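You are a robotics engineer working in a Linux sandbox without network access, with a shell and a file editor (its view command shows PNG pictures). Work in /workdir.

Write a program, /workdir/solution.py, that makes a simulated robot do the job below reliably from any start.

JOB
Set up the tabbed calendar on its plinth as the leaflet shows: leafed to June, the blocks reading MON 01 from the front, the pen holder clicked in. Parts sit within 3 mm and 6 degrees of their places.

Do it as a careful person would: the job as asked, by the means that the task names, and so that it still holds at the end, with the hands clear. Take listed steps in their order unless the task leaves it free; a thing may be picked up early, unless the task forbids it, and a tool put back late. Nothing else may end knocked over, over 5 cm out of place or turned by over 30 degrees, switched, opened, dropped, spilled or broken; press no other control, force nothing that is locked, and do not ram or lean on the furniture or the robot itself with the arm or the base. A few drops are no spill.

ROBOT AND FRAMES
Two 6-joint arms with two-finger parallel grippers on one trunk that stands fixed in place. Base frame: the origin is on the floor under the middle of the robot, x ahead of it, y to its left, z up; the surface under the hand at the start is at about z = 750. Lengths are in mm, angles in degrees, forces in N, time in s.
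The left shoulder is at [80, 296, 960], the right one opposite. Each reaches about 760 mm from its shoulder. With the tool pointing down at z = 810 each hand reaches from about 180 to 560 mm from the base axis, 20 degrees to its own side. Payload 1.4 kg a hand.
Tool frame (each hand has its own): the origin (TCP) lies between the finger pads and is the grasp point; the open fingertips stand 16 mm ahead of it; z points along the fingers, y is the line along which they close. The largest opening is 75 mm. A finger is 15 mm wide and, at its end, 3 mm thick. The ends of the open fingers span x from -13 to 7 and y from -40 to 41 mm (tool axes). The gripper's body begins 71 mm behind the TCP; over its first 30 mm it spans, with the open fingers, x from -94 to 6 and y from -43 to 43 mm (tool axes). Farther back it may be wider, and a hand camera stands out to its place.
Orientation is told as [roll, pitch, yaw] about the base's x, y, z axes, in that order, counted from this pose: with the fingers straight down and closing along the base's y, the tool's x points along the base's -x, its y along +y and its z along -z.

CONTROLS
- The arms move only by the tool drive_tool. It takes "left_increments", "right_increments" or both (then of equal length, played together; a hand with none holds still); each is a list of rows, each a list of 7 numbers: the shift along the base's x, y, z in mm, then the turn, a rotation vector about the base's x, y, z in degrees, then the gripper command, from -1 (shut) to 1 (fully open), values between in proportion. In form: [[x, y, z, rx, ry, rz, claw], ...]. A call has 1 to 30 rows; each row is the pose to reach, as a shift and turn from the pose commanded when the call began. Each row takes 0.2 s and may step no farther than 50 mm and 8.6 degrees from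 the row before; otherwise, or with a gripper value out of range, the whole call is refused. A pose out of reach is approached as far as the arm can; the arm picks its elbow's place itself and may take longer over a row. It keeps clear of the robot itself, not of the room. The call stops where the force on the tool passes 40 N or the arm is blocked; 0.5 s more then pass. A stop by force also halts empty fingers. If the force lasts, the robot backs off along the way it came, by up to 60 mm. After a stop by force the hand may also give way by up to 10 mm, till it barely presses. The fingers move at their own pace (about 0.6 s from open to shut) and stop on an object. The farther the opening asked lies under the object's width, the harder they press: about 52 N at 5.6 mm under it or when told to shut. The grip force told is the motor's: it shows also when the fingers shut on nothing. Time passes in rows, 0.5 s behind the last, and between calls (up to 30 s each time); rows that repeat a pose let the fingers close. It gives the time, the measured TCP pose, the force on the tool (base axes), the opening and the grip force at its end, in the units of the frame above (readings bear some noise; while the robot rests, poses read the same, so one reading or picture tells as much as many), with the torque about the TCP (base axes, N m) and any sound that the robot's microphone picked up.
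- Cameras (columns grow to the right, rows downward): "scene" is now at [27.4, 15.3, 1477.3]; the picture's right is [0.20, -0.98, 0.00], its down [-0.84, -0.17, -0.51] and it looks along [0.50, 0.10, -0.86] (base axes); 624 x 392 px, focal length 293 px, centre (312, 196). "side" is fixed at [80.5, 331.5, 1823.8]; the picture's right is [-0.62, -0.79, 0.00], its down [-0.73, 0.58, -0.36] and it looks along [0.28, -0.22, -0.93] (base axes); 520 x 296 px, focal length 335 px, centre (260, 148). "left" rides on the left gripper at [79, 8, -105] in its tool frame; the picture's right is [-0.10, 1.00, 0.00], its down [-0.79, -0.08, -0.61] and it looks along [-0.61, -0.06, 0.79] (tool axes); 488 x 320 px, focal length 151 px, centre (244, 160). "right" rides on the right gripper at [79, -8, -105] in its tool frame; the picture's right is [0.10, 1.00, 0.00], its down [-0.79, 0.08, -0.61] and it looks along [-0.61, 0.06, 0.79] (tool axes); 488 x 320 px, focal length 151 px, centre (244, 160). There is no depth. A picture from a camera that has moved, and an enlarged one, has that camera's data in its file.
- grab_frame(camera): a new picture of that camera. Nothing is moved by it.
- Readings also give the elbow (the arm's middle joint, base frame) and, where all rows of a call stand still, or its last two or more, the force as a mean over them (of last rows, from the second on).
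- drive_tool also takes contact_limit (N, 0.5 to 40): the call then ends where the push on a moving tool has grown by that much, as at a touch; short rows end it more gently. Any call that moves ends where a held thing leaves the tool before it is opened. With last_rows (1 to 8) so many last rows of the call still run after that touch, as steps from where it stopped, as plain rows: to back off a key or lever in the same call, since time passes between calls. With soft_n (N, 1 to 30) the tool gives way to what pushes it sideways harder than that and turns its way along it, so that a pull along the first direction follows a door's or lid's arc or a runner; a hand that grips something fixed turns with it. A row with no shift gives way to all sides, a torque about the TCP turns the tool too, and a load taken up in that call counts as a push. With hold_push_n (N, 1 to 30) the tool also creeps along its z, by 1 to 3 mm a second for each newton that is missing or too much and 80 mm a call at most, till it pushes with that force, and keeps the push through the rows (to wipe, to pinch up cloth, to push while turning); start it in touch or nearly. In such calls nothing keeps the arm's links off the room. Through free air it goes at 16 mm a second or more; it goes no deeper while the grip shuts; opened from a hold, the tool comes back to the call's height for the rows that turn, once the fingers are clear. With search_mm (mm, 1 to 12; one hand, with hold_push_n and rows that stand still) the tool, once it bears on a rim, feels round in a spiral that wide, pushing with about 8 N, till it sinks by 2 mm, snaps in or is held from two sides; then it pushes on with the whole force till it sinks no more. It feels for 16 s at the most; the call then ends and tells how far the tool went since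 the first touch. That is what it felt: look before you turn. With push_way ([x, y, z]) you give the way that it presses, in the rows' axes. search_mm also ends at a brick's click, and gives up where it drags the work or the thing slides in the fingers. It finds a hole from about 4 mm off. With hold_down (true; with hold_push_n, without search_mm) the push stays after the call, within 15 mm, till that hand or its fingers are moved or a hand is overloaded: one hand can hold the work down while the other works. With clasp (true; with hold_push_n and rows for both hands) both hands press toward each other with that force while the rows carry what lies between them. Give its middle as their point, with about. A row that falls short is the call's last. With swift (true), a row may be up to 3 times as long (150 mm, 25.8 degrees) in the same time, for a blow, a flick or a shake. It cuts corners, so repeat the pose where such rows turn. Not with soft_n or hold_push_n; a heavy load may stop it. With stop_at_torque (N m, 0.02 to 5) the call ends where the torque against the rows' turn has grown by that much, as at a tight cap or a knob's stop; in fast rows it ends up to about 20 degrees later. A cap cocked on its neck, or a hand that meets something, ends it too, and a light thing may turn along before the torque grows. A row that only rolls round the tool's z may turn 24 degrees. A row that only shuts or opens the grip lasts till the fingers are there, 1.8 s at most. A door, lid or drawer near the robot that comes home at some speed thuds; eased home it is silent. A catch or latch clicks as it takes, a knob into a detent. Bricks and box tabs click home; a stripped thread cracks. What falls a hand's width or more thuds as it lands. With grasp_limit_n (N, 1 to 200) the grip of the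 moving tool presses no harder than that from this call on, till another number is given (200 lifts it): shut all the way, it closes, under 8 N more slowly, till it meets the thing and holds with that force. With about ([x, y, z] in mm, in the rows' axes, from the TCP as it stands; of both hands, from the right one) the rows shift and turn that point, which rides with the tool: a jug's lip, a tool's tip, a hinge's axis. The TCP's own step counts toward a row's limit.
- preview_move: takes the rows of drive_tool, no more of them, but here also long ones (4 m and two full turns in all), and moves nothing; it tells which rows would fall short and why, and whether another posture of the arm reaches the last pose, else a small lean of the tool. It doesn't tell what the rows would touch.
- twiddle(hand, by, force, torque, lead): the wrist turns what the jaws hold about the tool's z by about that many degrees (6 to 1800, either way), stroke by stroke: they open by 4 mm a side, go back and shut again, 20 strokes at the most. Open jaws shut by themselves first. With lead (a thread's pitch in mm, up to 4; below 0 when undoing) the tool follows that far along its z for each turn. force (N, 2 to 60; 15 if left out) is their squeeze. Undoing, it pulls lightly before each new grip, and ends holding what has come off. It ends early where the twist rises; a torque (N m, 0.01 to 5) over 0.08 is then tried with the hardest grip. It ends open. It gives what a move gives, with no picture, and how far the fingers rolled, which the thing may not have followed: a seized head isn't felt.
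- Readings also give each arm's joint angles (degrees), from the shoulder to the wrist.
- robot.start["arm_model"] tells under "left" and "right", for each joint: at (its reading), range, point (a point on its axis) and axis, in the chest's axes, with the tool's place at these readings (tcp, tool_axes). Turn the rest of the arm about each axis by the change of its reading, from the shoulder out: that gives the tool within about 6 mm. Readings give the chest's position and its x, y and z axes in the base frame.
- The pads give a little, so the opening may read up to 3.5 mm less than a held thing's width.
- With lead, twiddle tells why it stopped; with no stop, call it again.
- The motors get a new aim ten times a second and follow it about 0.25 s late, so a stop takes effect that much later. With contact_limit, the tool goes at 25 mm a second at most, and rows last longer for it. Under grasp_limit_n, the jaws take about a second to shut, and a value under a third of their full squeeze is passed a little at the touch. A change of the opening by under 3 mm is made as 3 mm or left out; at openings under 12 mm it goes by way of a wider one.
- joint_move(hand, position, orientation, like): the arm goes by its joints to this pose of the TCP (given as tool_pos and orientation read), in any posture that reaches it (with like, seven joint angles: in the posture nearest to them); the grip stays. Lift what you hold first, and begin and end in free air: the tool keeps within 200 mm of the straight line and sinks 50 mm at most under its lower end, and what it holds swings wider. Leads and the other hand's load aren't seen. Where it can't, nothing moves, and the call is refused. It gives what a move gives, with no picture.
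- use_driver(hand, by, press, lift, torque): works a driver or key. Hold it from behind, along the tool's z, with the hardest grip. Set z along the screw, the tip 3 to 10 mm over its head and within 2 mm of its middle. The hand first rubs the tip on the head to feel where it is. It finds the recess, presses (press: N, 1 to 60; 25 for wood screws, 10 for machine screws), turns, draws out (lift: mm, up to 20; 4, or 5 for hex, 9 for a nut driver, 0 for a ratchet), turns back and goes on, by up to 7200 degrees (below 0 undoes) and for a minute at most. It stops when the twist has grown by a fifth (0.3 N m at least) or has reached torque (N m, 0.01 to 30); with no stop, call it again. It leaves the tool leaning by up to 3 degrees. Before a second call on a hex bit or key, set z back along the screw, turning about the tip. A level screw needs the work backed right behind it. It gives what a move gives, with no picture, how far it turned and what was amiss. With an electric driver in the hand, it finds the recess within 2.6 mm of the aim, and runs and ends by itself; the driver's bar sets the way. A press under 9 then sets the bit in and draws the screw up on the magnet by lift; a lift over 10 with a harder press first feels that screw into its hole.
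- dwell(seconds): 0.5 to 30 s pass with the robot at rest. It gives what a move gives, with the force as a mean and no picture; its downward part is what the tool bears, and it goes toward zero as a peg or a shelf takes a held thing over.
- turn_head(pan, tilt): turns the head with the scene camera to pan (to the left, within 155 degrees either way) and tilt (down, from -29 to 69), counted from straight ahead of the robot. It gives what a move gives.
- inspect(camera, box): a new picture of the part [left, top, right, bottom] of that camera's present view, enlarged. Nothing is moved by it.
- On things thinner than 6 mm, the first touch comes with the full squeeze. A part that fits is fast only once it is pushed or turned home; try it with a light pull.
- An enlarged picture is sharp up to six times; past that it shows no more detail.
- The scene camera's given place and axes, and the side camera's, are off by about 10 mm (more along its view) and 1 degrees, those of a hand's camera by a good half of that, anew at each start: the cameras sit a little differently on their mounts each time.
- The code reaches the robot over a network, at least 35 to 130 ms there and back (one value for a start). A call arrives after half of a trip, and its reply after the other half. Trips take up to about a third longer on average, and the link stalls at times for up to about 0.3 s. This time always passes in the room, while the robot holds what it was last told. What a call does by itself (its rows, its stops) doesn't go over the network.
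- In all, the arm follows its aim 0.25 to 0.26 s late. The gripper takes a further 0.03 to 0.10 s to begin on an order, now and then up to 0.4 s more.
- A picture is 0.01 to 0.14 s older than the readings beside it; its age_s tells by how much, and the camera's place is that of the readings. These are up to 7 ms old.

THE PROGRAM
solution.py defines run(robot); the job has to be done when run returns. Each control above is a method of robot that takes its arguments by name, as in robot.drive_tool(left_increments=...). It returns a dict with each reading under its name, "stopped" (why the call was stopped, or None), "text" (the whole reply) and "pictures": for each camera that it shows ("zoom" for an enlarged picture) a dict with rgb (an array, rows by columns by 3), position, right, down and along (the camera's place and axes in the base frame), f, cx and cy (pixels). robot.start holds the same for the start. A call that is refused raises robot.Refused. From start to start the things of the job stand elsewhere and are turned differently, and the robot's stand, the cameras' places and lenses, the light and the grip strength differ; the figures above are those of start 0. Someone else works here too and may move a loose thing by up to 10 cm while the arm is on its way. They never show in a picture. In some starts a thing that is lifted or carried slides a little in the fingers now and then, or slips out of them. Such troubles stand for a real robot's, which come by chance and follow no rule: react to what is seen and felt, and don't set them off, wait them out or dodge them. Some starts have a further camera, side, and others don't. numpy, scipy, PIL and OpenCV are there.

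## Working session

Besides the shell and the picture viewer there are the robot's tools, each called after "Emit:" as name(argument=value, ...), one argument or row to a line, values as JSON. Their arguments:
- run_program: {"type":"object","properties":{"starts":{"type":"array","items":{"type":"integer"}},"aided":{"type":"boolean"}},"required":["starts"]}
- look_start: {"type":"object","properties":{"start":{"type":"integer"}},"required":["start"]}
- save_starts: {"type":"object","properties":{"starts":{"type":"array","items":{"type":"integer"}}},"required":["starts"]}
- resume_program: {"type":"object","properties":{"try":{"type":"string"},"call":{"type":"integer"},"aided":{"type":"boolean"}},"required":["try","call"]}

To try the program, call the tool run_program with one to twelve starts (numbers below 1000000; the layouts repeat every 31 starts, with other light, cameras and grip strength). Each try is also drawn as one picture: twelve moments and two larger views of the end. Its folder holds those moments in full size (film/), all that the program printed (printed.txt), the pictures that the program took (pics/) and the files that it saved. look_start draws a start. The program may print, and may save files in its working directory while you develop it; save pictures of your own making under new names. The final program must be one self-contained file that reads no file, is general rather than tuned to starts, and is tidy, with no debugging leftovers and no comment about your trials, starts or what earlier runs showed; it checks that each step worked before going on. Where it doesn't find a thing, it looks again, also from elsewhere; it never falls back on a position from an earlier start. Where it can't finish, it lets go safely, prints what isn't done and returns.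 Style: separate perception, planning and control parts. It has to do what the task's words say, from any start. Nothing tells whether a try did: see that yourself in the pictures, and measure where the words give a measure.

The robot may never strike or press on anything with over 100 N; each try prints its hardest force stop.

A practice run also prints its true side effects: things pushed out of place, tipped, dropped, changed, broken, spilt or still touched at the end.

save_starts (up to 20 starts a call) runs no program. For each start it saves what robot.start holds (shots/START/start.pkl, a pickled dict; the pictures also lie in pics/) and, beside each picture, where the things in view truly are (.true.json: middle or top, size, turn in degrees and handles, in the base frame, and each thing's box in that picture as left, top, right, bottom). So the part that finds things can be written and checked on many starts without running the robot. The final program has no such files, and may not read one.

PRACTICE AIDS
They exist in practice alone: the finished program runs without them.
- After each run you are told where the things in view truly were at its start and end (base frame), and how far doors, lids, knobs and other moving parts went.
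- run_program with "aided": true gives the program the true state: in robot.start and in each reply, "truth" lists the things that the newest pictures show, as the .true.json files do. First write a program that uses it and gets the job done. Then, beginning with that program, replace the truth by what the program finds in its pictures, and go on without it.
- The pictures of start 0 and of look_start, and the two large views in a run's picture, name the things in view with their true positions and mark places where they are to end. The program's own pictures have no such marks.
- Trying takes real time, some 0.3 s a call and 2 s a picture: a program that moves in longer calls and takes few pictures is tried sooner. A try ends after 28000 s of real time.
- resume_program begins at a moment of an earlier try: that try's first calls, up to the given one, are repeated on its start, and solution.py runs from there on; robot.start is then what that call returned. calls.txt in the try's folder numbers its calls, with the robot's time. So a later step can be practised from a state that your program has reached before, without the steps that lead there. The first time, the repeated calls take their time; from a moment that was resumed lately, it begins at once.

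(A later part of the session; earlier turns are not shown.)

```bash
cd /workdir && ls && wc -l src/*.py && ls dev && cat rs && du -sh runs
```

```text
backup
build.py
dbg
dev
final.py
mont.py
pics
py
rs
runs
shots
show
sm
solution.py
src
start0
tr
   313 src/arms.py
   107 src/cell.py
   108 src/eyes.py
   127 src/geometry.py
   500 src/job.py
   302 src/parts.py
   366 src/plans.py
   186 src/room.py
   219 src/survey.py
   405 src/vision.py
  2633 total
__pycache__
base.py
blockset.py
crop.py
driver_blocks.py
driver_full.py
grips.py
kin.py
lab.py
lab2.py
lab3.py
mdl0.py
mock.py
off.py
offroom.py
offsurvey.py
util.py
wrap.py
#!/bin/bash
# rs RUN CALL [RUN CALL ...] : make solution.py resume from the state whose clock matches; no args: plain dev wrapper
cp /workdir/dev/wrap.py /workdir/solution.py
if [ -n "$1" ]; then l=""; while [ -n "$1" ]; do l="$l'/workdir/runs/$1/state_$2.pkl',"; shift 2; done
echo "def run(robot): resume(robot,min([$l],key=lambda p:abs(pickle.load(open(p,'rb')).link.readings['clock']-robot.start['clock'])))" >> /workdir/solution.py; fi
exit 0
2.5G	runs
```

```bash
cd /workdir && cat src/job.py
```

```text
from survey import *
# ======================================================================
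# Control: the job, step by step
# ======================================================================
RIB_WIDTH, BOARDS_WIDTH, RINGS_WIDTH = 70.6, 4.0, 11.4
TOUCH_GIVE = 1.2
LOOKOUTS = [[330, 130, 260], [250, -60, 260], [0, -90, 300], [-280, -40, 280]]
TITLES = {"plinth": "plinth", "calendar": "calendar", "rack": "pen rack", "weekday": "weekday block",
          "white": "white cube", "red": "red cube", "holder": "pen holder", "pen": "desk pen"}


class Job:
    def __init__(self, robot):
        self.link, self.layout = Link(robot), Layout()
        self.survey = Survey(Camera(self.link, "scene"), self.layout)
        self.left, self.right = self.arms = [Arm(self.link, name, self.layout) for name in ("left", "right")]
        self.left.other, self.right.other = self.right, self.left
        self.grip, self.move, self.clicked = None, None, False
        self.reaches = {}

    # ---- looking round ----

    def park(self):
        for arm in self.arms:
            arm.park()

    def cameras(self):
        """The head; then the hands, as they hover over one part of the desk after another."""
        yield self.survey.head
        pad = self.layout["pad"]
        for eye in transform(pad, LOOKOUTS):
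            target = np.r_[eye[:2] + 30 * pad[:2, 1], PAD_TOP]
            for arm in sorted(self.arms, key=lambda each: -each.side * eye[1]):
                if arm.calibrated and not arm.carries and arm.go(arm.viewpoint(target, [eye - back * X for back in (0, 40, 80)])):
                    yield arm.camera
                    arm.park()
                    break

    def find(self, name):
        need(any(self.survey.find(name, camera) for camera in self.cameras()), f"the {TITLES[name]} is nowhere to be seen")
        return self.layout[name]

    def get_ready(self):
        """Finds the things, and calibrates both hands on the plinth."""
        need(self.survey.find_pad(), "the desk pad is nowhere to be seen")
        plinth = self.find("plinth")
        for name in ("calendar", "rack", "holder", "pen", *BLOCK_SIZES):
            self.survey.find(name, self.survey.head)
        for arm in self.arms:
            arm.calibrate(plinth, self.layout.corners("calendar"))
            arm.park()
        self.left.calibrated = self.right.calibrated = length(difference(self.find("plinth"), plinth)) < 3

    def is_ready(self):
        return all(arm.calibrated for arm in self.arms)

    # ---- the plinth ----

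    def plinth_faces_front(self):
        return abs(wrap(yaw_of(self.find("plinth")) - yaw_of(self.layout["pad"]))) <= 8

    def turn_plinth(self):
        plan = plan_plinth_turn(self.layout, self.arms)
        need(plan is not None, "there is no room to turn the plinth")
        arm, grip, way = plan
        hand, plinth = arm.hand, self.layout["plinth"]
        hand.open_to(FULL_OPENING)
        homeward = unit((hand.chain.points[0] - place_of(plinth)) * [1, 1, 0])
        above = [shifted(plinth @ grip, 60 * Z + back * homeward) for back in (0, 20, 40, 60)]
        need(arm.go(arm.best(above, spare=15)), "the plinth is out of reach")
        seen = arm.sight(EDGES["plinth"], plinth, 0.6, hidden=self.layout.corners("calendar"))
        need(seen is not None, "the plinth is not where it was")
        arm.close_in(shifted(seen @ grip, 2 * Z), shifted(seen @ grip, 12 * Z))
        hand.lean(-10 * Z, rows=3)
        for force in (10, 200):
            hand.open_to(0, grasp_limit_n=force)
        need(arm.holds(RIB_WIDTH), "the fingers missed the plinth's grooves")
        way = [frame @ grip for frame in way]
        for goals, pace in ((way[:1], 0.3), (way[1:2], 0.3), (way[2:3], 0.3), (way[3:-2], 0.7), (way[-2:-1], 0.4)):
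            hand.glide(*goals, pace=pace)
            need(arm.holds(RIB_WIDTH), "the plinth slipped from the fingers")
            hand.settle(goals[-1], within=np.full(6, 2.5), tries=3)
        hand.glide(way[-1], pace=0.1, learn=False)
        hand.lean(-10 * Z, rows=3)
        arm.let_go(FULL_OPENING, 70)
        self.layout.note("plinth", way[-1] @ inverse(grip))

    # ---- step 1: the calendar into the grooves ----

    def measure_calendar(self):
        """The standing calendar's pose in the plinth's frame."""
        if not self.survey.inspect_calendar():
            self.find("plinth")
            need(self.survey.inspect_calendar(), "the calendar is not to be seen on its plinth")
        return self.layout.on_plinth("calendar")

    def calendar_stands(self):
        return self.layout.bases.get("calendar") == "plinth" and in_grooves(self.measure_calendar())

    def stand_calendar(self):
        """Goes on from wherever the calendar is: on the desk, in a hand, or askew on the plinth."""
        if self.layout.bases.get("calendar") == "plinth":
            self.take_by_rings(self.layout["calendar"], RING_LOOKS[1:])
            self.right.hand.glide(shifted(self.right.hand.pose, 12 * Z), pace=0.2)
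            return self.set_in_grooves(12)
        plinth = self.find("plinth")
        if not self.right.carries:
            if not self.left.carries:
                self.lift_calendar()
            self.hand_over()
        self.swing_open()
        need(self.right.go(shifted(plinth @ SETTING @ self.grip, 45 * Z), pace=0.5), "there is no way to the plinth")
        self.set_in_grooves(25)

    def lift_calendar(self):
        """Takes the lying calendar by its lower edge."""
        arm, hand, lying = self.left, self.left.hand, self.find("calendar")
        self.park()
        self.survey.learn_print()
        looks = [lying @ pose(rx(20) @ rz(yaw) @ TOOL_DOWN, [-30, -150, 150]) for yaw in (60, 90, 30)]
        need(arm.go(arm.best(looks)), "the calendar is out of reach")
        lying = arm.sight(self.survey.front, lying, 0.7, slack=10)
        need(lying is not None, "the calendar is not where it was")
        posture = arm.best(FOOT_POSTURES, lambda each: [lying @ at for at in foot_approach(*each)],
                           opening=FOOT_OPENING, ignore=("calendar", "riser", "desk"), spare=8, gap=9)
        need(posture is not None, "the calendar's lower edge is out of reach")
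        ready, before, grip, *lift = foot_approach(*posture)
        hand.open_to(FOOT_OPENING)
        need(arm.go(lying @ ready), "the calendar is out of reach")
        lying = arm.sight(self.survey.front, lying, 0.45)
        need(lying is not None, "the calendar is not where it was")
        arm.close_in(lying @ grip, lying @ before, within=2)
        hand.open_to(0, grasp_limit_n=200)
        hand.glide(*[lying @ at for at in lift], pace=0.4)
        need(arm.holds(BOARDS_WIDTH), "the left hand missed the calendar")
        self.grip = foot_grip(posture[0])
        self.layout.note_taken("calendar")
        arm.carry(balls_of("calendar", self.grip))

    def take_by_rings(self, calendar, looks):
        arm, hand = self.right, self.right.hand
        hand.open_to(50)
        for look, slack in zip(looks, (10, 4)):
            need(arm.go(calendar @ look), "the calendar's rings are out of reach")
            calendar = arm.sight(self.survey.front, calendar, 0.5, slack)
            need(calendar is not None, "the right hand can't see the calendar")
        hand.glide(*[calendar @ at for at in RING_APPROACH[:-1]], pace=0.6)
        arm.close_in(calendar @ ring_grip(), calendar @ RING_APPROACH[-1])
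        grip = inverse(calendar) @ hand.pose
        hand.open_to(0, grasp_limit_n=200)
        need(arm.holds(RINGS_WIDTH), "the right hand missed the calendar's rings")
        self.grip = grip
        self.layout.note_taken("calendar")
        arm.carry(tent_balls(grip))

    def hand_over(self):
        """Passes the calendar to the right hand."""
        left, right = self.arms
        offers = (each for each in handover_poses() if right.merit(
            [each @ at for at in (*RING_LOOKS, *RING_APPROACH, ring_grip())], 50, ("other arm",), spare=8) >= 1)
        offer = left.best(offers, lambda each: [each @ self.grip], spare=8)
        need(offer is not None and left.go(offer @ self.grip, pace=0.6), "there is no room to pass the calendar over")
        left.hand.settle(offer @ self.grip, within=np.full(6, 3.0), tries=2)
        need(left.carries, "the calendar slipped from the left hand")
        self.take_by_rings(left.hand.pose @ inverse(self.grip), RING_LOOKS)
        left.let_go(40, 70)
        left.park()

    def swing_open(self):
        """Holds the calendar face up, so that its back board swings out, and sees how it has turned in the fingers.

        The hinge holds that board only while it is tipped little farther than it will stand.
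        """
        arm, hand = self.right, self.right.hand
        if tilt_of(hand.pose @ inverse(self.grip)) > 42:
            need(arm.go(arm.best(each @ self.grip for each in handover_poses()), pace=0.5), "there is no room to swing the calendar open")
        seen = self.survey.head.sight(self.survey.front, hand.pose @ inverse(self.grip), (6, 6, 4, 5, 5, 3), 0.5)
        if seen is not None:
            self.grip = pose(inverse(seen) @ hand.pose, place_of(self.grip))
            arm.load = tent_balls(self.grip)

    def set_in_grooves(self, height):
        """Lowers the calendar from this height while the left hand watches it, and lets it go."""
        left, right = self.arms
        hand, plinth = right.hand, self.layout["plinth"]
        left.hand.open_to(0)
        eyes = transform(plinth, [[-240, -170, 190], [-260, -150, 220], [-200, -200, 220]])
        need(left.go(left.viewpoint(transform(plinth, [-30, 10, 45]), eyes)), "the left hand can't get a view")
        for _ in range(8):
            goal = shifted(plinth @ SETTING @ self.grip, height * Z)
            hand.glide(goal, pace=0.2)
            hand.settle(goal, transform(inverse(self.grip), [0, FOOT, -40]), (0.8, 0.8, 1.5, 0.8, 0.5, 0.5), tries=5)
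            need(right.carries, "the calendar slipped from the right hand")
            seen, spread = self.survey.watch_calendar(left.camera, hand.pose @ inverse(self.grip))
            need(seen is not None, "the left hand can't see the calendar over the plinth")
            self.grip = inverse(plinth @ seen) @ hand.pose
            if spread < SPREAD - 0.4:
                hand.glide(shifted(hand.pose, 30 * Z), pace=0.3)
                raise Trouble("the calendar's back board has swung in")
            lowered = shifted(seen, -height * Z)
            if height == 3 and setting_error(lowered, CALENDAR_WAIST) < 1.6 and in_grooves(lowered):
                break
            height = 3 if height <= 12 and setting_error(lowered, CALENDAR_FEET) < 3 else 12
        hand.glide(shifted(plinth @ SETTING @ self.grip, -1.5 * Z), pace=0.08, learn=False)
        right.let_go(34)
        self.layout.note("calendar", plinth @ SETTING)

    # ---- step 2: leafing ----

    def shows_june(self):
        self.measure_calendar()
        return self.survey.month == JUNE

    def turn_leaf(self):
        """Lifts the front leaf by its tab and lets it fall behind; the right hand takes the tabs on the right."""
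        month, calendar = self.survey.month, self.layout["calendar"]
        need(month < JUNE, "the calendar is leafed past June")
        arm = self.left if month % 2 else self.right
        posture = arm.best(LEAF_POSTURES, lambda each: [calendar @ at for at in leaf_stroke(month, each)],
                           opening=0, ignore=("calendar",), spare=8, gap=9)
        need(posture is not None, "a tab is out of reach")
        ready, beside, behind, *over, away = leaf_stroke(month, posture)
        calendar = self.come_to_calendar(arm, ready)
        arm.close_in(calendar @ behind, calendar @ beside, within=1.5)
        arm.hand.glide(*[calendar @ at for at in over])
        arm.hand.glide(calendar @ away)

    def come_to_calendar(self, arm, ready):
        """Takes the shut fingers to this pose in the calendar's frame. Gives the calendar's pose as seen from there."""
        arm.hand.open_to(0)
        need(arm.go(self.layout["calendar"] @ ready), "there is no way to the calendar")
        calendar = arm.sight(self.survey.front, self.layout["calendar"], 0.45)
        need(calendar is not None, f"the {arm.name} hand can't see the calendar")
        return calendar

    def calendar_is_centred(self):
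        calendar = self.measure_calendar()
        return in_grooves(calendar) and length(calendar_miss(calendar)) < (2.2 if self.clicked else 1.6)

    def nudge_calendar(self):
        """Pushes the calendar toward its place with a fingertip. A push that falls short tells how far the next has to reach."""
        calendar, miss = self.layout["calendar"], calendar_miss(self.layout.on_plinth("calendar"))
        way = max((X, -X, Y), key=lambda each: each @ miss)
        need(way @ miss > 0.8, "the calendar can't be pushed toward its place")
        for arm in self.arms if way[0] > 0 else self.arms[::-1]:
            touch = arm.best(nudge_touches(way), lambda each: [calendar @ at for at in nudge_stroke(each, way)],
                             opening=0, ignore=("calendar",), spare=10, gap=5)
            if touch is not None:
                break
        need(touch is not None, "the calendar's edge is out of reach")
        hand, along, push = arm.hand, self.layout["plinth"][:3, :3] @ way, (arm.name, *way)
        calendar = self.come_to_calendar(arm, nudge_stroke(touch, way)[0])
        ready, before, touching = (calendar @ at for at in nudge_stroke(touch, way))
        need(hand.glide(before, pace=0.5), f"the {arm.name} hand was held up")
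        hand.settle(before)
        reached = hand.creep(touching, along, self.reaches.get(push, along @ transform(touching, FINGERTIP) + way @ miss + 0.8))
        hand.glide(before, ready, pace=0.5)
        self.park()
        self.reaches[push] = reached + way @ calendar_miss(self.measure_calendar())

    # ---- steps 3 to 5: the blocks, the holder and the pen ----

    def is_seated(self, name):
        self.find("plinth")
        if any(arm.carries for arm in self.arms):
            return False
        self.find(name)
        return sits_in_seat(name, self.layout.on_plinth(name)) and (name != "holder" or self.clicked)

    def seat(self, name):
        """Takes a small part, unless a hand has it already, and brings it to its seat or to a stop on the way.

        A holder that is in its hole is only pressed on: a pull would lift the plinth.
        """
        if not any(arm.carries for arm in self.arms):
            self.move = (plan_block_move if name in BLOCK_SIZES else plan_rod_move)(self.layout, self.arms[::-1], name)
            need(self.move is not None, f"the {TITLES[name]} is out of reach")
            self.move.arm.other.park()
            if not self.grasp(self.move):
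                return self.move.arm.back_off()
            if name == "holder" and self.layout.bases[name] == "plinth":
                held = self.move.arm.hand.pose @ inverse(self.move.grip)
                self.press_home(self.move, pose(axes_from(Z, held[:3, 1]), place_of(held)) @ self.move.grip)
                return self.leave(self.move)
            self.lift(self.move)
        put = {"holder": self.plug_in, "pen": self.put_in_holder}.get(name, self.put_in_pocket)
        (put if self.move.base == "plinth" else self.set_down)(self.move)
        self.leave(self.move)

    def grasp(self, move):
        """Shuts the fingers on a part. Tells False, with the part's pose put right, if it lies otherwise than was thought."""
        arm, hand, name, grip = move.arm, move.arm.hand, move.name, move.grip
        guess, up = self.layout[name], hover_for(name) * Z
        hand.open_to(opening_for(name, grip, taking_spare(name, move.twist)))
        above = shifted(twisted(guess, move.twist) @ grip, up)
        need(arm.go(above), f"there is no way to the {TITLES[name]}")
        seen = self.survey.sight_part(arm.camera, name)
        if seen is None and arm.go(above @ offset(z=-40)):
            seen = self.survey.sight_part(arm.camera, name)
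        need(seen is not None, f"the {TITLES[name]} is not where it was")
        if name in RACK_PLACES:
            seen = pose(axes_from(seen[:3, 2], guess[:3, 1]), place_of(seen))
        if (np.abs(difference(seen, guess)) > [15, 15, 10, 15, 15, 15]).any():
            self.layout.note(name, seen)
            return False
        goal = twisted(seen, move.twist) @ grip
        arm.close_in(goal, shifted(goal, 0.55 * up), within=1.5)
        hand.open_to(0, grasp_limit_n=200)
        need(arm.holds(opening_for(name, grip) - 1, 4), f"the fingers missed the {TITLES[name]}")
        return True

    def lift(self, move):
        arm, name = move.arm, move.name
        arm.hand.glide(shifted(arm.hand.pose, hover_for(name) * Z), pace=0.3)
        need(arm.holds(opening_for(name, move.grip) - 1), f"the {TITLES[name]} slipped from the fingers")
        self.layout.note_taken(name)
        arm.carry(balls_of(name, move.grip, 10))
        self.grip = move.grip
        self.measure_grip(move)

    def measure_grip(self, move):
        """Tells whether the held part shows where it was, or near it."""
        grip = move.arm.camera.measure_grip(EDGES[move.name], self.grip)
        self.grip = self.grip if grip is None else grip
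        return grip is not None

    def bring(self, move, near):
        """Brings the held part to rest in this pose near its place. Gives the pose of its base as the hand sees it."""
        arm, hand, name = move.arm, move.arm.hand, move.name
        base = self.layout[move.base]
        above = shifted(base @ move.end @ self.grip, hover_for(name) * Z)
        need(arm.go(above, pace=0.7), f"there is no way for the {TITLES[name]}")
        hand.settle(above, within=np.full(6, 2.0), tries=2)
        need(arm.carries, f"the {TITLES[name]} slipped from the fingers")
        need(self.measure_grip(move), f"the {TITLES[name]} is not to be seen in the hand")
        foot = place_of(inverse(self.grip))
        if move.base == "plinth":
            base = self.survey.sight_plinth_past(arm.camera, name, hand.pose @ inverse(self.grip), base, (4, 4, 1.5, 0.7, 0.7, 1.2))
            need(base is not None, "the plinth is not where it was")
            hand.glide(shifted(base @ near @ self.grip, 4 * Z), pace=0.25)
            hand.settle(shifted(base @ near @ self.grip, 4 * Z), foot, tries=3)
            nearer = self.survey.sight_plinth_past(arm.camera, name, hand.pose @ inverse(self.grip), base, (1, 1, 0.5, 0.3, 0.3, 0.4))
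            base = base if nearer is None else nearer
        hand.glide(base @ near @ self.grip, pace=0.25)
        hand.settle(base @ near @ self.grip, foot)
        return base

    def set_down(self, move):
        hand, base = move.arm.hand, self.bring(move, shifted(move.end, 7 * Z))
        hand.glide(base @ move.end @ self.grip, pace=0.06, learn=False)
        hand.press(base @ move.end @ self.grip, -1.5 * Z)

    def put_in_holder(self, move):
        """The pen's tip enters along the line of sight, so that an error in distance does no harm.

        It goes on down in a loose grip, which does not lever the holder.
        """
        hand, sight = move.arm.hand, -unit(transform(self.grip, place_of(move.arm.camera.mount)))
        before, entered, sunk = (move.end @ offset(*BORE_DEPTH * Z + step) for step in (-13 * sight, 1.5 * sight, -15 * Z))
        base = self.bring(move, before)
        hand.glide(base @ entered @ self.grip, pace=0.06, learn=False)
        hand.settle(base @ entered @ self.grip, place_of(inverse(self.grip)), (1.2, 1.2, 3, 2, 2, 3), tries=2)
        hand.glide(base @ sunk @ self.grip, pace=0.06, learn=False)
        self.measure_grip(move)
        if (np.abs(difference(hand.pose @ inverse(self.grip), base @ sunk)[:3]) > 7).any():
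            self.lift_off(move, 35)
            raise Trouble("the desk pen missed its holder")
        hand.open_to(0, grasp_limit_n=3)
        hand.glide(base @ move.end @ self.grip, pace=0.06, learn=False)
        hand.press(base @ move.end @ self.grip, -1.5 * Z)

    def feel_for_seat(self, move, base):
        """Dips the part's lowest corner into its seat, draws it against the walls there and sets it upright.

        Gives the way drawn, and how far the part rose meanwhile.
        """
        hand, way = move.arm.hand, base[:3, :3] @ drawing_way(move.dips[0])
        dipped, drawn, upright = (base @ frame @ self.grip for frame in move.dips[0][1:])
        hand.press(dipped, -1.5 * Z, rows=4)
        touch = lowest_height(move.name, hand.pose @ inverse(self.grip))
        hand.press(drawn, 3 * way - 1.5 * Z, rows=5)
        hand.press(upright, 1.5 * way - 3 * Z, rows=4)
        return way, lowest_height(move.name, hand.pose @ inverse(self.grip)) - touch

    def lift_off(self, move, height):
        """Lifts a part that missed its seat; the next try draws it another way."""
        move.dips = move.dips[1:] + move.dips[:1]
        move.arm.hand.relax()
        move.arm.hand.glide(shifted(move.arm.hand.pose, height * Z), pace=0.3)

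    def put_in_pocket(self, move):
        hand = move.arm.hand
        way, rise = self.feel_for_seat(move, self.bring(move, move.dips[0][0]))
        if rise > 1.5:
            self.lift_off(move, hover_for(move.name))
            raise Trouble(f"the {TITLES[move.name]} did not sink into its pocket")
        middle = shifted(hand.pose, -2.2 * way)
        hand.relax()
        hand.glide(shifted(middle, 1.5 * Z), learn=False)
        hand.press(middle, -1.5 * Z)

    def touch_plinth(self, move, near):
        """Sets the holder down on the plinth's top from this pose, and lifts it again.

        Gives the plinth's pose, put right along the line of sight, where the camera tells it least well.
        """
        hand, base = move.arm.hand, self.bring(move, near)
        hand.press(shifted(base @ near @ self.grip, -12 * Z), -1.5 * Z, rows=5)
        held = hand.pose @ inverse(self.grip)
        rise = lowest_height(move.name, inverse(base) @ held) + TOUCH_GIVE
        base = slid_along_sight(held, move.arm.camera.pose, rise) @ inverse(held) @ base
        hand.glide(base @ near @ self.grip, pace=0.25, learn=False)
        return base

    def plug_in(self, move):
        hand, over = move.arm.hand, move.dips[0][0]
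        base = self.touch_plinth(move, shifted(over, -9 * drawing_way(move.dips[0])))
        over, seen = (base @ frame @ self.grip for frame in (shifted(over, -2.5 * Z), move.end))
        hand.glide(over, pace=0.25)
        hand.settle(over, place_of(inverse(self.grip)))
        self.link.sounds = ""
        way, _ = self.feel_for_seat(move, base)
        felt = pose(seen, [*(place_of(hand.pose) - 0.7 * way)[:2], seen[2, 3]])
        hand.press(felt, -7 * Z, rows=3)
        if "snap" not in self.link.sounds and hand.pose[2, 3] > felt[2, 3] + 0.62 * PEG_LENGTH:
            self.lift_off(move, 25)
            stayed = self.survey.sight_plinth_past(move.arm.camera, move.name, hand.pose @ inverse(self.grip), base, (3, 3, 3, 0.7, 0.7, 1))
            need(stayed is None or stayed[2, 3] > base[2, 3] + 6, "the pen holder did not sink into its hole")
            hand.press(felt, -7 * Z, rows=10)
        self.press_home(move, felt)

    def press_home(self, move, goal):
        """Presses the holder harder and harder till it clicks; then the loosened fingers press its collar flat."""
        hand = move.arm.hand
        for force in range(11, 36, 4):
            if "snap" in self.link.sounds or not hand.press(goal, -force * Z):
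                break
        self.clicked = "snap" in self.link.sounds
        hand.relax()
        collar = shifted(hand.pose, -12 * Z)
        hand.open_to(0, grasp_limit_n=3)
        for force in (5, 12, 20):
            hand.press(collar, -force * Z, rows=2)

    def leave(self, move):
        arm, hand = move.arm, move.arm.hand
        hand.relax()
        hand.open_to(opening_for(move.name, move.grip, LEAVING_SPARE if move.name in BLOCK_SIZES else 20))
        arm.load = arm.load[:0]
        hand.glide(shifted(hand.pose, hover_for(move.name) * Z), pace=0.3)
        self.layout.note(move.name, self.layout[move.base] @ move.end)

    # ---- the whole ----

    def achieve(self, is_done, attempt, tries):
        """Makes attempts till a look shows that the step is done. Tells whether it is."""
        for remaining in range(tries, -1, -1):
            try:
                self.park()
                if is_done():
                    return True
                if remaining:
                    attempt()
            except (Trouble, self.link.robot.Refused) as trouble:
                print(f"Trouble: {trouble}.")
                for arm in self.arms:
                    arm.back_off()
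        return False

    def do(self):
        """Takes the steps in their order, then goes over them once more. Gives what is not done."""
        for arm in self.arms:
            arm.hand.swing(arm.rest)
        steps = {"finding the things": (self.is_ready, self.get_ready, 3),
                 "standing the calendar in the grooves": (self.calendar_stands, self.stand_calendar, 6),
                 "leafing to June": (self.shows_june, self.turn_leaf, 11),
                 "centring the calendar": (self.calendar_is_centred, self.nudge_calendar, 7),
                 **{f"seating the {TITLES[name]}": (partial(self.is_seated, name), partial(self.seat, name), 7) for name in SEATS}}
        titles = list(steps)
        for k, title in enumerate(titles):
            if k == 1:
                self.achieve(self.plinth_faces_front, self.turn_plinth, 4)
            done = self.achieve(*steps[title])
            if not done and (k < 3 or any(arm.carries for arm in self.arms) or "holder" in title and not self.clicked):
                return titles[k:]
        return [title for title in titles[2:] if not self.achieve(*steps[title][:2], 2)]

    def withdraw(self):
        """Puts down what the hands still carry, and takes them clear."""
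        for arm in self.arms:
            if arm.carries:
                arm.put_down(transform(self.layout["pad"], [[x, y, 0] for x in range(-300, 400, 50) for y in (-100, -40)]))
        self.park()


def run(robot):
    job = Job(robot)
    undone = job.do()
    job.withdraw()
    print("Not done: " + "; ".join(undone) + "." if undone else "The calendar is set up.")
```

```bash
cd /workdir && cat src/survey.py src/eyes.py
```

```text
from cell import *
# ======================================================================
# Perception: finding the things on the desk
# ======================================================================
HEAD_TURNS = ((4, 56), (22, 52), (-14, 52))
DESK_REGION = box_corners([-490, -215, 0], [520, 235, 0])
STANDING_HEIGHTS = {"plinth": PLINTH_TOP, "calendar": 795.0, "rack": PAD_TOP, **dict.fromkeys(BLOCK_SIZES, PAD_TOP + 15)}


def desk_white(view):
    """The colour of the bare desk, which is the lightest large thing in view."""
    points = Patch.GRID[::2, ::2] + PAD_TOP * Z
    colours = view.colours(points)[view.shows(view.project(points))]
    low, high = np.percentile(colours.sum(1), (80, 96))
    return np.median(colours[(colours.sum(1) >= low) & (colours.sum(1) <= high)], 0)


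def pad_white(view, pad):
    """The same colour, reckoned from that of the pad; None if too little of the pad shows."""
    points = transform(pad, [[x, y, 0] for x in range(-410, 420, 20) for y in range(-140, 150, 20)])
    logs = np.log(view.colours(points)[view.shows(view.project(points))] + 1)
    if len(logs) < 20:
        return None
    commonest = logs[(cdist(logs, logs) < 0.15).sum(1).argmax()]
    red, blue, brightness = PATCHES["pad"].tone
    return np.exp(commonest - [red, 0, blue] + (red + blue) / 3 - brightness)


class Survey:
    """Keeps the layout up to date from what the cameras show."""

    def __init__(self, head, layout):
        self.head, self.layout, self.turns = head, layout, itertools.cycle(HEAD_TURNS)
        self.front, self.tabs, self.month = None, None, 0

    # ---- the desk as a whole ----

    def level_head(self, seen, height):
        """Corrects the head's pose from a thing that lies level at this height. Gives that thing's pose."""
        level = turned_about(seen, turn(np.degrees(np.cross(seen[:3, 2], Z))), place_of(self.head.pose))
        level = slid_along_sight(level, self.head.pose, height - level[2, 3])
        self.head.pose = level @ inverse(seen) @ self.head.pose
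        return level

    def find_pad(self):
        """Turns the head to the desk pad and levels the head's pose on it. Tells whether it was found."""
        for _ in HEAD_TURNS:
            view = self.head.turn(*next(self.turns))
            spots = (spot @ pose(rz(180 * (spot[0, 1] < 0))) for spot in PATCHES["pad"].spots(view, PAD_TOP, desk_white(view), 2))
            for spot, reach in itertools.product(spots, (50, 110)):
                for guess in sweep_poses(view, PAD_EDGES, spot, reach, range(-16, 17, 4))[:2]:
                    fit = locate(view, PAD_EDGES, guess, (15, 15, 15, 1.2, 1.2, 1.5), 0.75)
                    pad = self.head.sight(PAD_EDGES, fit.frame, (5, 5, 5, 1, 1, 1), 0.75) if fit.support > 0.8 else None
                    if pad is not None:
                        self.layout.note_pad(self.level_head(pad, PAD_TOP))
                        return True
        return False

    def blockers(self, name, camera, point=None, besides=None):
        """The corners of the things that may hide one at this point, or anywhere on the desk, from a camera."""
        bases = {self.layout.bases.get(name), "riser" if name == "calendar" else None}
        others = {"calendar", "riser", "rack", *SEATS} - {name, besides} - bases
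        eye = place_of(camera.pose)
        return [corners for corners in self.layout.corners(*others) if point is None or name in ("plinth", "rack")
                or length(corners.mean(0) - eye) < length(point - eye)]

    def view_of(self, camera, name, model, guess, doubt):
        return camera.look_for(model, guess, doubt, self.blockers(name, camera, place_of(guess)))

    def spots(self, camera, name):
        """Poses near which a thing may be, going by its colour."""
        pad, patch = self.layout["pad"], PATCHES[name]
        view = camera.look(transform(pad, DESK_REGION), 0)
        for corners in self.blockers(name, camera) + self.layout.corners("leaflet"):
            view.hide(corners, 0)
        white = pad_white(view, pad)

        def on_desk(points):
            local = transform(inverse(pad), points)[..., :2]
            return ((local > DESK_REGION[0, :2] + 25) & (local < DESK_REGION[-1, :2] - 25)).all(-1)

        for spot in () if white is None else patch.spots(view, STANDING_HEIGHTS[name], white, 4, on_desk):
            if name in BLOCK_SIZES:
                spot = spot @ offset(*-patch.middle)
                raised = pose(spot, view.on_level(view.project(place_of(spot)), PLINTH_TOP + 13))
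                spot = raised if self.layout.base_under(raised) == "plinth" else spot
            yield spot

    # ---- one thing near a guess ----

    def sight_large(self, camera, name, guess, rough):
        """The pose of the plinth, the lying calendar or the rack, or None. A rough guess is a spot of its colour."""
        doubt = camera.doubt_at(place_of(guess)) + [5, 5, 0, 0, 0, 3]
        guesses = [guess @ pose(rz(way)) @ offset(*-PATCHES[name].middle) for way in (0, 180)] if rough else [guess]
        for guess in sorted(guesses, key=lambda each: -each[:3, 0] @ self.layout["pad"][:3, 0]):
            view = self.view_of(camera, name, EDGES[name], guess, doubt + 6 * rough)
            guess = sweep_poses(view, EDGES[name], guess, 25, range(-12, 13, 3))[0] if rough else guess
            fit = locate(view, EDGES[name], guess, doubt, 0.55)
            if fit.support > 0.5 and fit.count > 16:
                return fit.frame if name == "calendar" else levelled(fit.frame, STANDING_HEIGHTS[name])
        return None

    def sight_block(self, camera, name, guess, rough=False):
        """A block's pose, or None."""
        doubt = camera.doubt_at(place_of(guess)) + [2, 2, 0.3, 3, 3, 4]
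        floor = PLINTH_TOP + 1.5 if self.layout.base_under(guess) == "plinth" else 0
        view = self.view_of(camera, name, EDGES[name], guess, doubt + 8 * rough)
        yaws = range(0, 180 if name == "weekday" else 90, 10)
        for guess in sweep_poses(view, EDGES[name], guess, 16, yaws)[:2] if rough else [guess]:
            fit, reading = locate_block(view, name, guess, doubt, floor)
            if fit.count > 12 and fit.support > (0.55 if reading > CLEAR_READING else 0.7 + 0.1 * rough):
                return fit.frame
        return None

    def sight_base(self, camera, base):
        """The pose of the rack or the plinth as this camera sees it, or None."""
        guess = self.layout[base]
        model = FINE_PLINTH_EDGES if base == "plinth" else EDGES[base]
        return camera.sight(model, guess, camera.doubt_at(place_of(guess)), 0.5, self.blockers(base, camera))

    def sight_rod(self, camera, name, base, frame):
        """The pose of the holder or the pen in the rack or on the plinth, which has this pose; or None."""
        guess = frame @ (RACK_PLACES if base == "rack" else SEATS)[name]
        model = EDGES[name].above(guess, guess[2, 3] + SUNK_LENGTHS[name, base])
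        return camera.sight(model, guess, ROD_PLAY[name, base], 0.5)

    # ---- one thing, wherever it is ----

    def find(self, name, camera):
        """Looks for a thing where it was, then all over the desk. Tells whether it was found."""
        if name in RACK_PLACES:
            return self.find_rod(name, camera)
        sight = self.sight_block if name in BLOCK_SIZES else self.sight_large
        known = [(self.layout[name], False)] if name in self.layout.poses else []
        for guess, rough in itertools.chain(known, zip(self.spots(camera, name), itertools.repeat(True))):
            frame = sight(camera, name, guess, rough)
            if frame is not None:
                near_by = camera is not self.head and name in BLOCK_SIZES and self.layout.base_under(frame) == "plinth"
                self.layout.note(name, self.seated_pose(camera, name, frame) if near_by else frame)
                return True
        return False

    def seated_pose(self, camera, name, frame):
        """A block's pose on the plinth, freed of the errors of the hand that saw it."""
        seen = self.sight_base(camera, "plinth")
        if seen is None:
            return frame
        seated = slid_along_sight(frame, camera.pose, SEATS[name][2, 3] - (inverse(seen) @ frame)[2, 3])
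        return self.layout["plinth"] @ inverse(seen) @ seated

    def find_rod(self, name, camera):
        for base in sorted(("rack", "plinth"), key=lambda each: each != self.layout.bases.get(name, "rack")):
            if camera is self.head:
                seen = self.layout[base] if self.find(base, camera) else None
            else:
                seen = self.sight_base(camera, base) if base in self.layout.poses else None
            frame = None if seen is None else self.sight_rod(camera, name, base, seen)
            if frame is not None:
                self.layout.note(name, self.layout[base] @ inverse(seen) @ frame)
                return True
        return False

    def sight_part(self, camera, name):
        """A small part's pose as a hand sees it from near by, or None."""
        if name in BLOCK_SIZES:
            return self.sight_block(camera, name, self.layout[name])
        base = self.layout.bases[name]
        seen = self.sight_base(camera, base)
        if seen is not None and (name, base) == ("holder", "plinth"):
            return seen @ self.layout.on_plinth(name)
        return None if seen is None else self.sight_rod(camera, name, base, seen)

    def sight_plinth_past(self, camera, name, held, guess, doubt):
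        """The plinth's pose as a hand sees it past the part that it holds in this pose, or None."""
        model, besides = (PLINTH_WITH_HOLDER, "holder") if name == "pen" else (FINE_PLINTH_EDGES, None)
        hidden = [transform(held, box_corners(*SHAPES[name][-1])), *self.blockers("plinth", camera, besides=besides)]
        return camera.sight(model, guess, doubt, 0.5, hidden, fewest=9)

    # ---- the calendar ----

    def learn_print(self):
        """Takes down the print on the lying calendar, by which it is then known from any side."""
        view = self.head.look(transform(self.layout["calendar"], box_corners(*CALENDAR_BOX)), 12)
        frame = locate(view, EDGES["calendar"], self.layout["calendar"], (4, 4, 2, 1, 1, 2), 0.55).frame
        self.front = printed_calendar(view, frame, 0)
        self.tabs, self.month = self.front.prints[:12], 0

    def watch_calendar(self, camera, calendar):
        """The pose of the carried calendar in the plinth's frame as a hand sees the two, or None; and its spread."""
        plinth = self.layout["plinth"]
        view = camera.look(np.r_[transform(plinth, PLINTH_CORNERS), transform(calendar, TENT_CORNERS)], 14)
        front = locate(view, self.front, calendar, (8, 8, 8, 2, 2, 2), 0.6)
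        spread = spread_of(view, front.frame)
        view.hide(transform(front.frame, TENT_CORNERS))
        base = locate(view, EDGES["plinth"], plinth, camera.doubt_at(place_of(plinth)))
        return (inverse(base.frame) @ front.frame if front.support > 0.5 and base.support > 0.55 else None), spread

    def inspect_calendar(self):
        """Measures the standing calendar and its plinth, and reads the month off the first tab in front.

        Tells whether both were seen.
        """
        plinth, calendar = self.layout["plinth"], self.layout["calendar"]
        view = self.head.look(np.r_[transform(plinth, PLINTH_CORNERS), transform(calendar, TENT_CORNERS)], 10)
        model = calendar_edges(JUNE)
        model.prints = self.tabs[JUNE:]
        front = locate(view, model, calendar, (6, 6, 2, 2, 2, 3)).frame
        in_front = [month for month in range(12) if tab_shows(view, self.tabs, front, month)]
        if len(in_front) <= 3:
            return False
        if in_front[0] != self.month:
            self.month, self.front = in_front[0], printed_calendar(view, front, in_front[0])
        for corners in [transform(front, TENT_CORNERS), *self.layout.corners(*SEATS)]:
            view.hide(corners)
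        base = locate(view, EDGES["plinth"], plinth, (5, 5, 0.3, 0.1, 0.1, 2))
        if base.support > 0.5:
            self.layout.note("plinth", levelled(base.frame, PLINTH_TOP))
            self.layout.note("calendar", front)
        return base.support > 0.5
from arms import *
# ======================================================================
# Perception: the cameras
# ======================================================================


def given_camera(picture):
    axes = np.column_stack([picture["right"], picture["down"], picture["along"]])
    return pose(nearest_rotation(axes), picture["position"])


class Camera:
    """A camera whose pose is kept more exactly than its pictures tell."""

    def __init__(self, link, name):
        self.link, self.name = link, name
        self.lens = link.robot.start["pictures"][name]
        self.pose = given_camera(self.lens)

    def turn(self, pan, tilt):
        """Turns the head. Gives the new view."""
        self.link.call("turn_head", pan=pan, tilt=tilt)
        self.lens = self.link.picture(self.name)
        self.pose = given_camera(self.lens)
        return View(self.lens, self.pose)

    def scale_at(self, point):
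        return View(self.lens, self.pose).scale_at(point)

    def doubt_at(self, point):
        """How far off a thing at this point may seem: three shifts and three turns."""
        return np.array([1, 1, 0.3, 0.1, 0.1, 0.4])

    def look(self, points=None, margin=6):
        """A new view; with points, one enlarged on them."""
        camera, box = self.pose, None
        if points is not None:
            whole = View(self.lens, camera)
            pixels = whole.project(points)
            low, high = (np.clip(corner, 0, whole.size) for corner in (pixels.min(0) - margin, pixels.max(0) + margin))
            half = np.maximum(high - low, whole.size / 6) / 2
            middle = np.clip((low + high) / 2, half, whole.size - half)
            box = np.r_[middle - half, middle + half] if (2 * half < 0.9 * whole.size).all() else None
        return View(self.link.picture(self.name, box), camera)

    def look_for(self, model, guess, doubt, hidden=()):
        """A view of where a part may be. hidden lists the bodies that block the view, by their corners."""
        corners = transform(guess, model.ends[:, 0])
        view = self.look(corners, 4 + 2 * max(doubt[:3]) * self.scale_at(corners.mean(0)))
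        for points in hidden:
            view.hide(points)
        return view

    def sight(self, model, guess, doubt, least, hidden=(), fewest=16):
        """The pose of a part near the guessed one, or None if too small a share or too few of its pieces show."""
        fit = locate(self.look_for(model, guess, doubt, hidden), model, guess, doubt, least + 0.1)
        return fit.frame if fit.support >= least and fit.count >= fewest else None


class HandCamera(Camera):
    """The camera on a hand. Its place on the hand is measured on the outline of the fingers."""

    def __init__(self, hand):
        self.link, self.name, self.hand = hand.link, hand.name, hand
        self.lens = self.link.robot.start["pictures"][self.name]
        self.mount = inverse(hand.motor_pose()) @ given_camera(self.lens)

    @property
    def pose(self):
        return self.hand.pose @ self.mount

    def doubt_at(self, point):
        return self.hand.doubt_at(point)

    def aimed(self, rotation, target, distance, above=24.0):
        """The pose of a hand turned like this that shows a target so many degrees above its fingers."""
        sight = rotation @ self.mount[:3, :3] @ rx(above) @ Z
        return pose(rotation, target - distance * sight - rotation @ place_of(self.mount))

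    def measure_mount(self):
        """Tells whether the fingers stood out well enough."""
        eye = offset(*place_of(self.mount))
        model = Edges().add(finger_edges(self.hand.opening), inverse(eye))
        view = Camera.look(self, transform(self.hand.pose @ eye, model.ends[:, 0]), margin=18)
        view.camera = self.mount
        fit = locate(view, model, eye, (5, 4, 5, 0.4, 0.4, 0.4), enough=0.85)
        if fit.support > 0.75:
            self.mount = eye @ inverse(fit.frame) @ self.mount
        return fit.support > 0.75

    def measure_grip(self, model, grip):
        """The hand's pose in the frame of the part that it holds, or None if that does not show there."""
        held, slipped = (0.4, 0.5, 2, 0.3, 0.7, 0.3), (4, 0.6, 5, 0.6, 6, 0.6)
        view = self.look_for(model, self.hand.pose @ inverse(grip), slipped)
        view.camera = self.mount
        for doubt, least in ((held, 0.62), (slipped, 0.45)):
            fit = locate(view, model, inverse(grip), doubt)
            if fit.support > least:
                return inverse(fit.frame)
        return None

    def look(self, points=None, margin=6):
        view = super().look(points, margin)
        tool = self.hand.pose
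        for side in (1, -1):
            view.hide(transform(tool, finger_points(FINGER_HULL, side, self.hand.opening)), 2)
        view.hide(transform(tool, box_corners([-60, -50, -90], [14, 50, -56])), 2)
        return view
```

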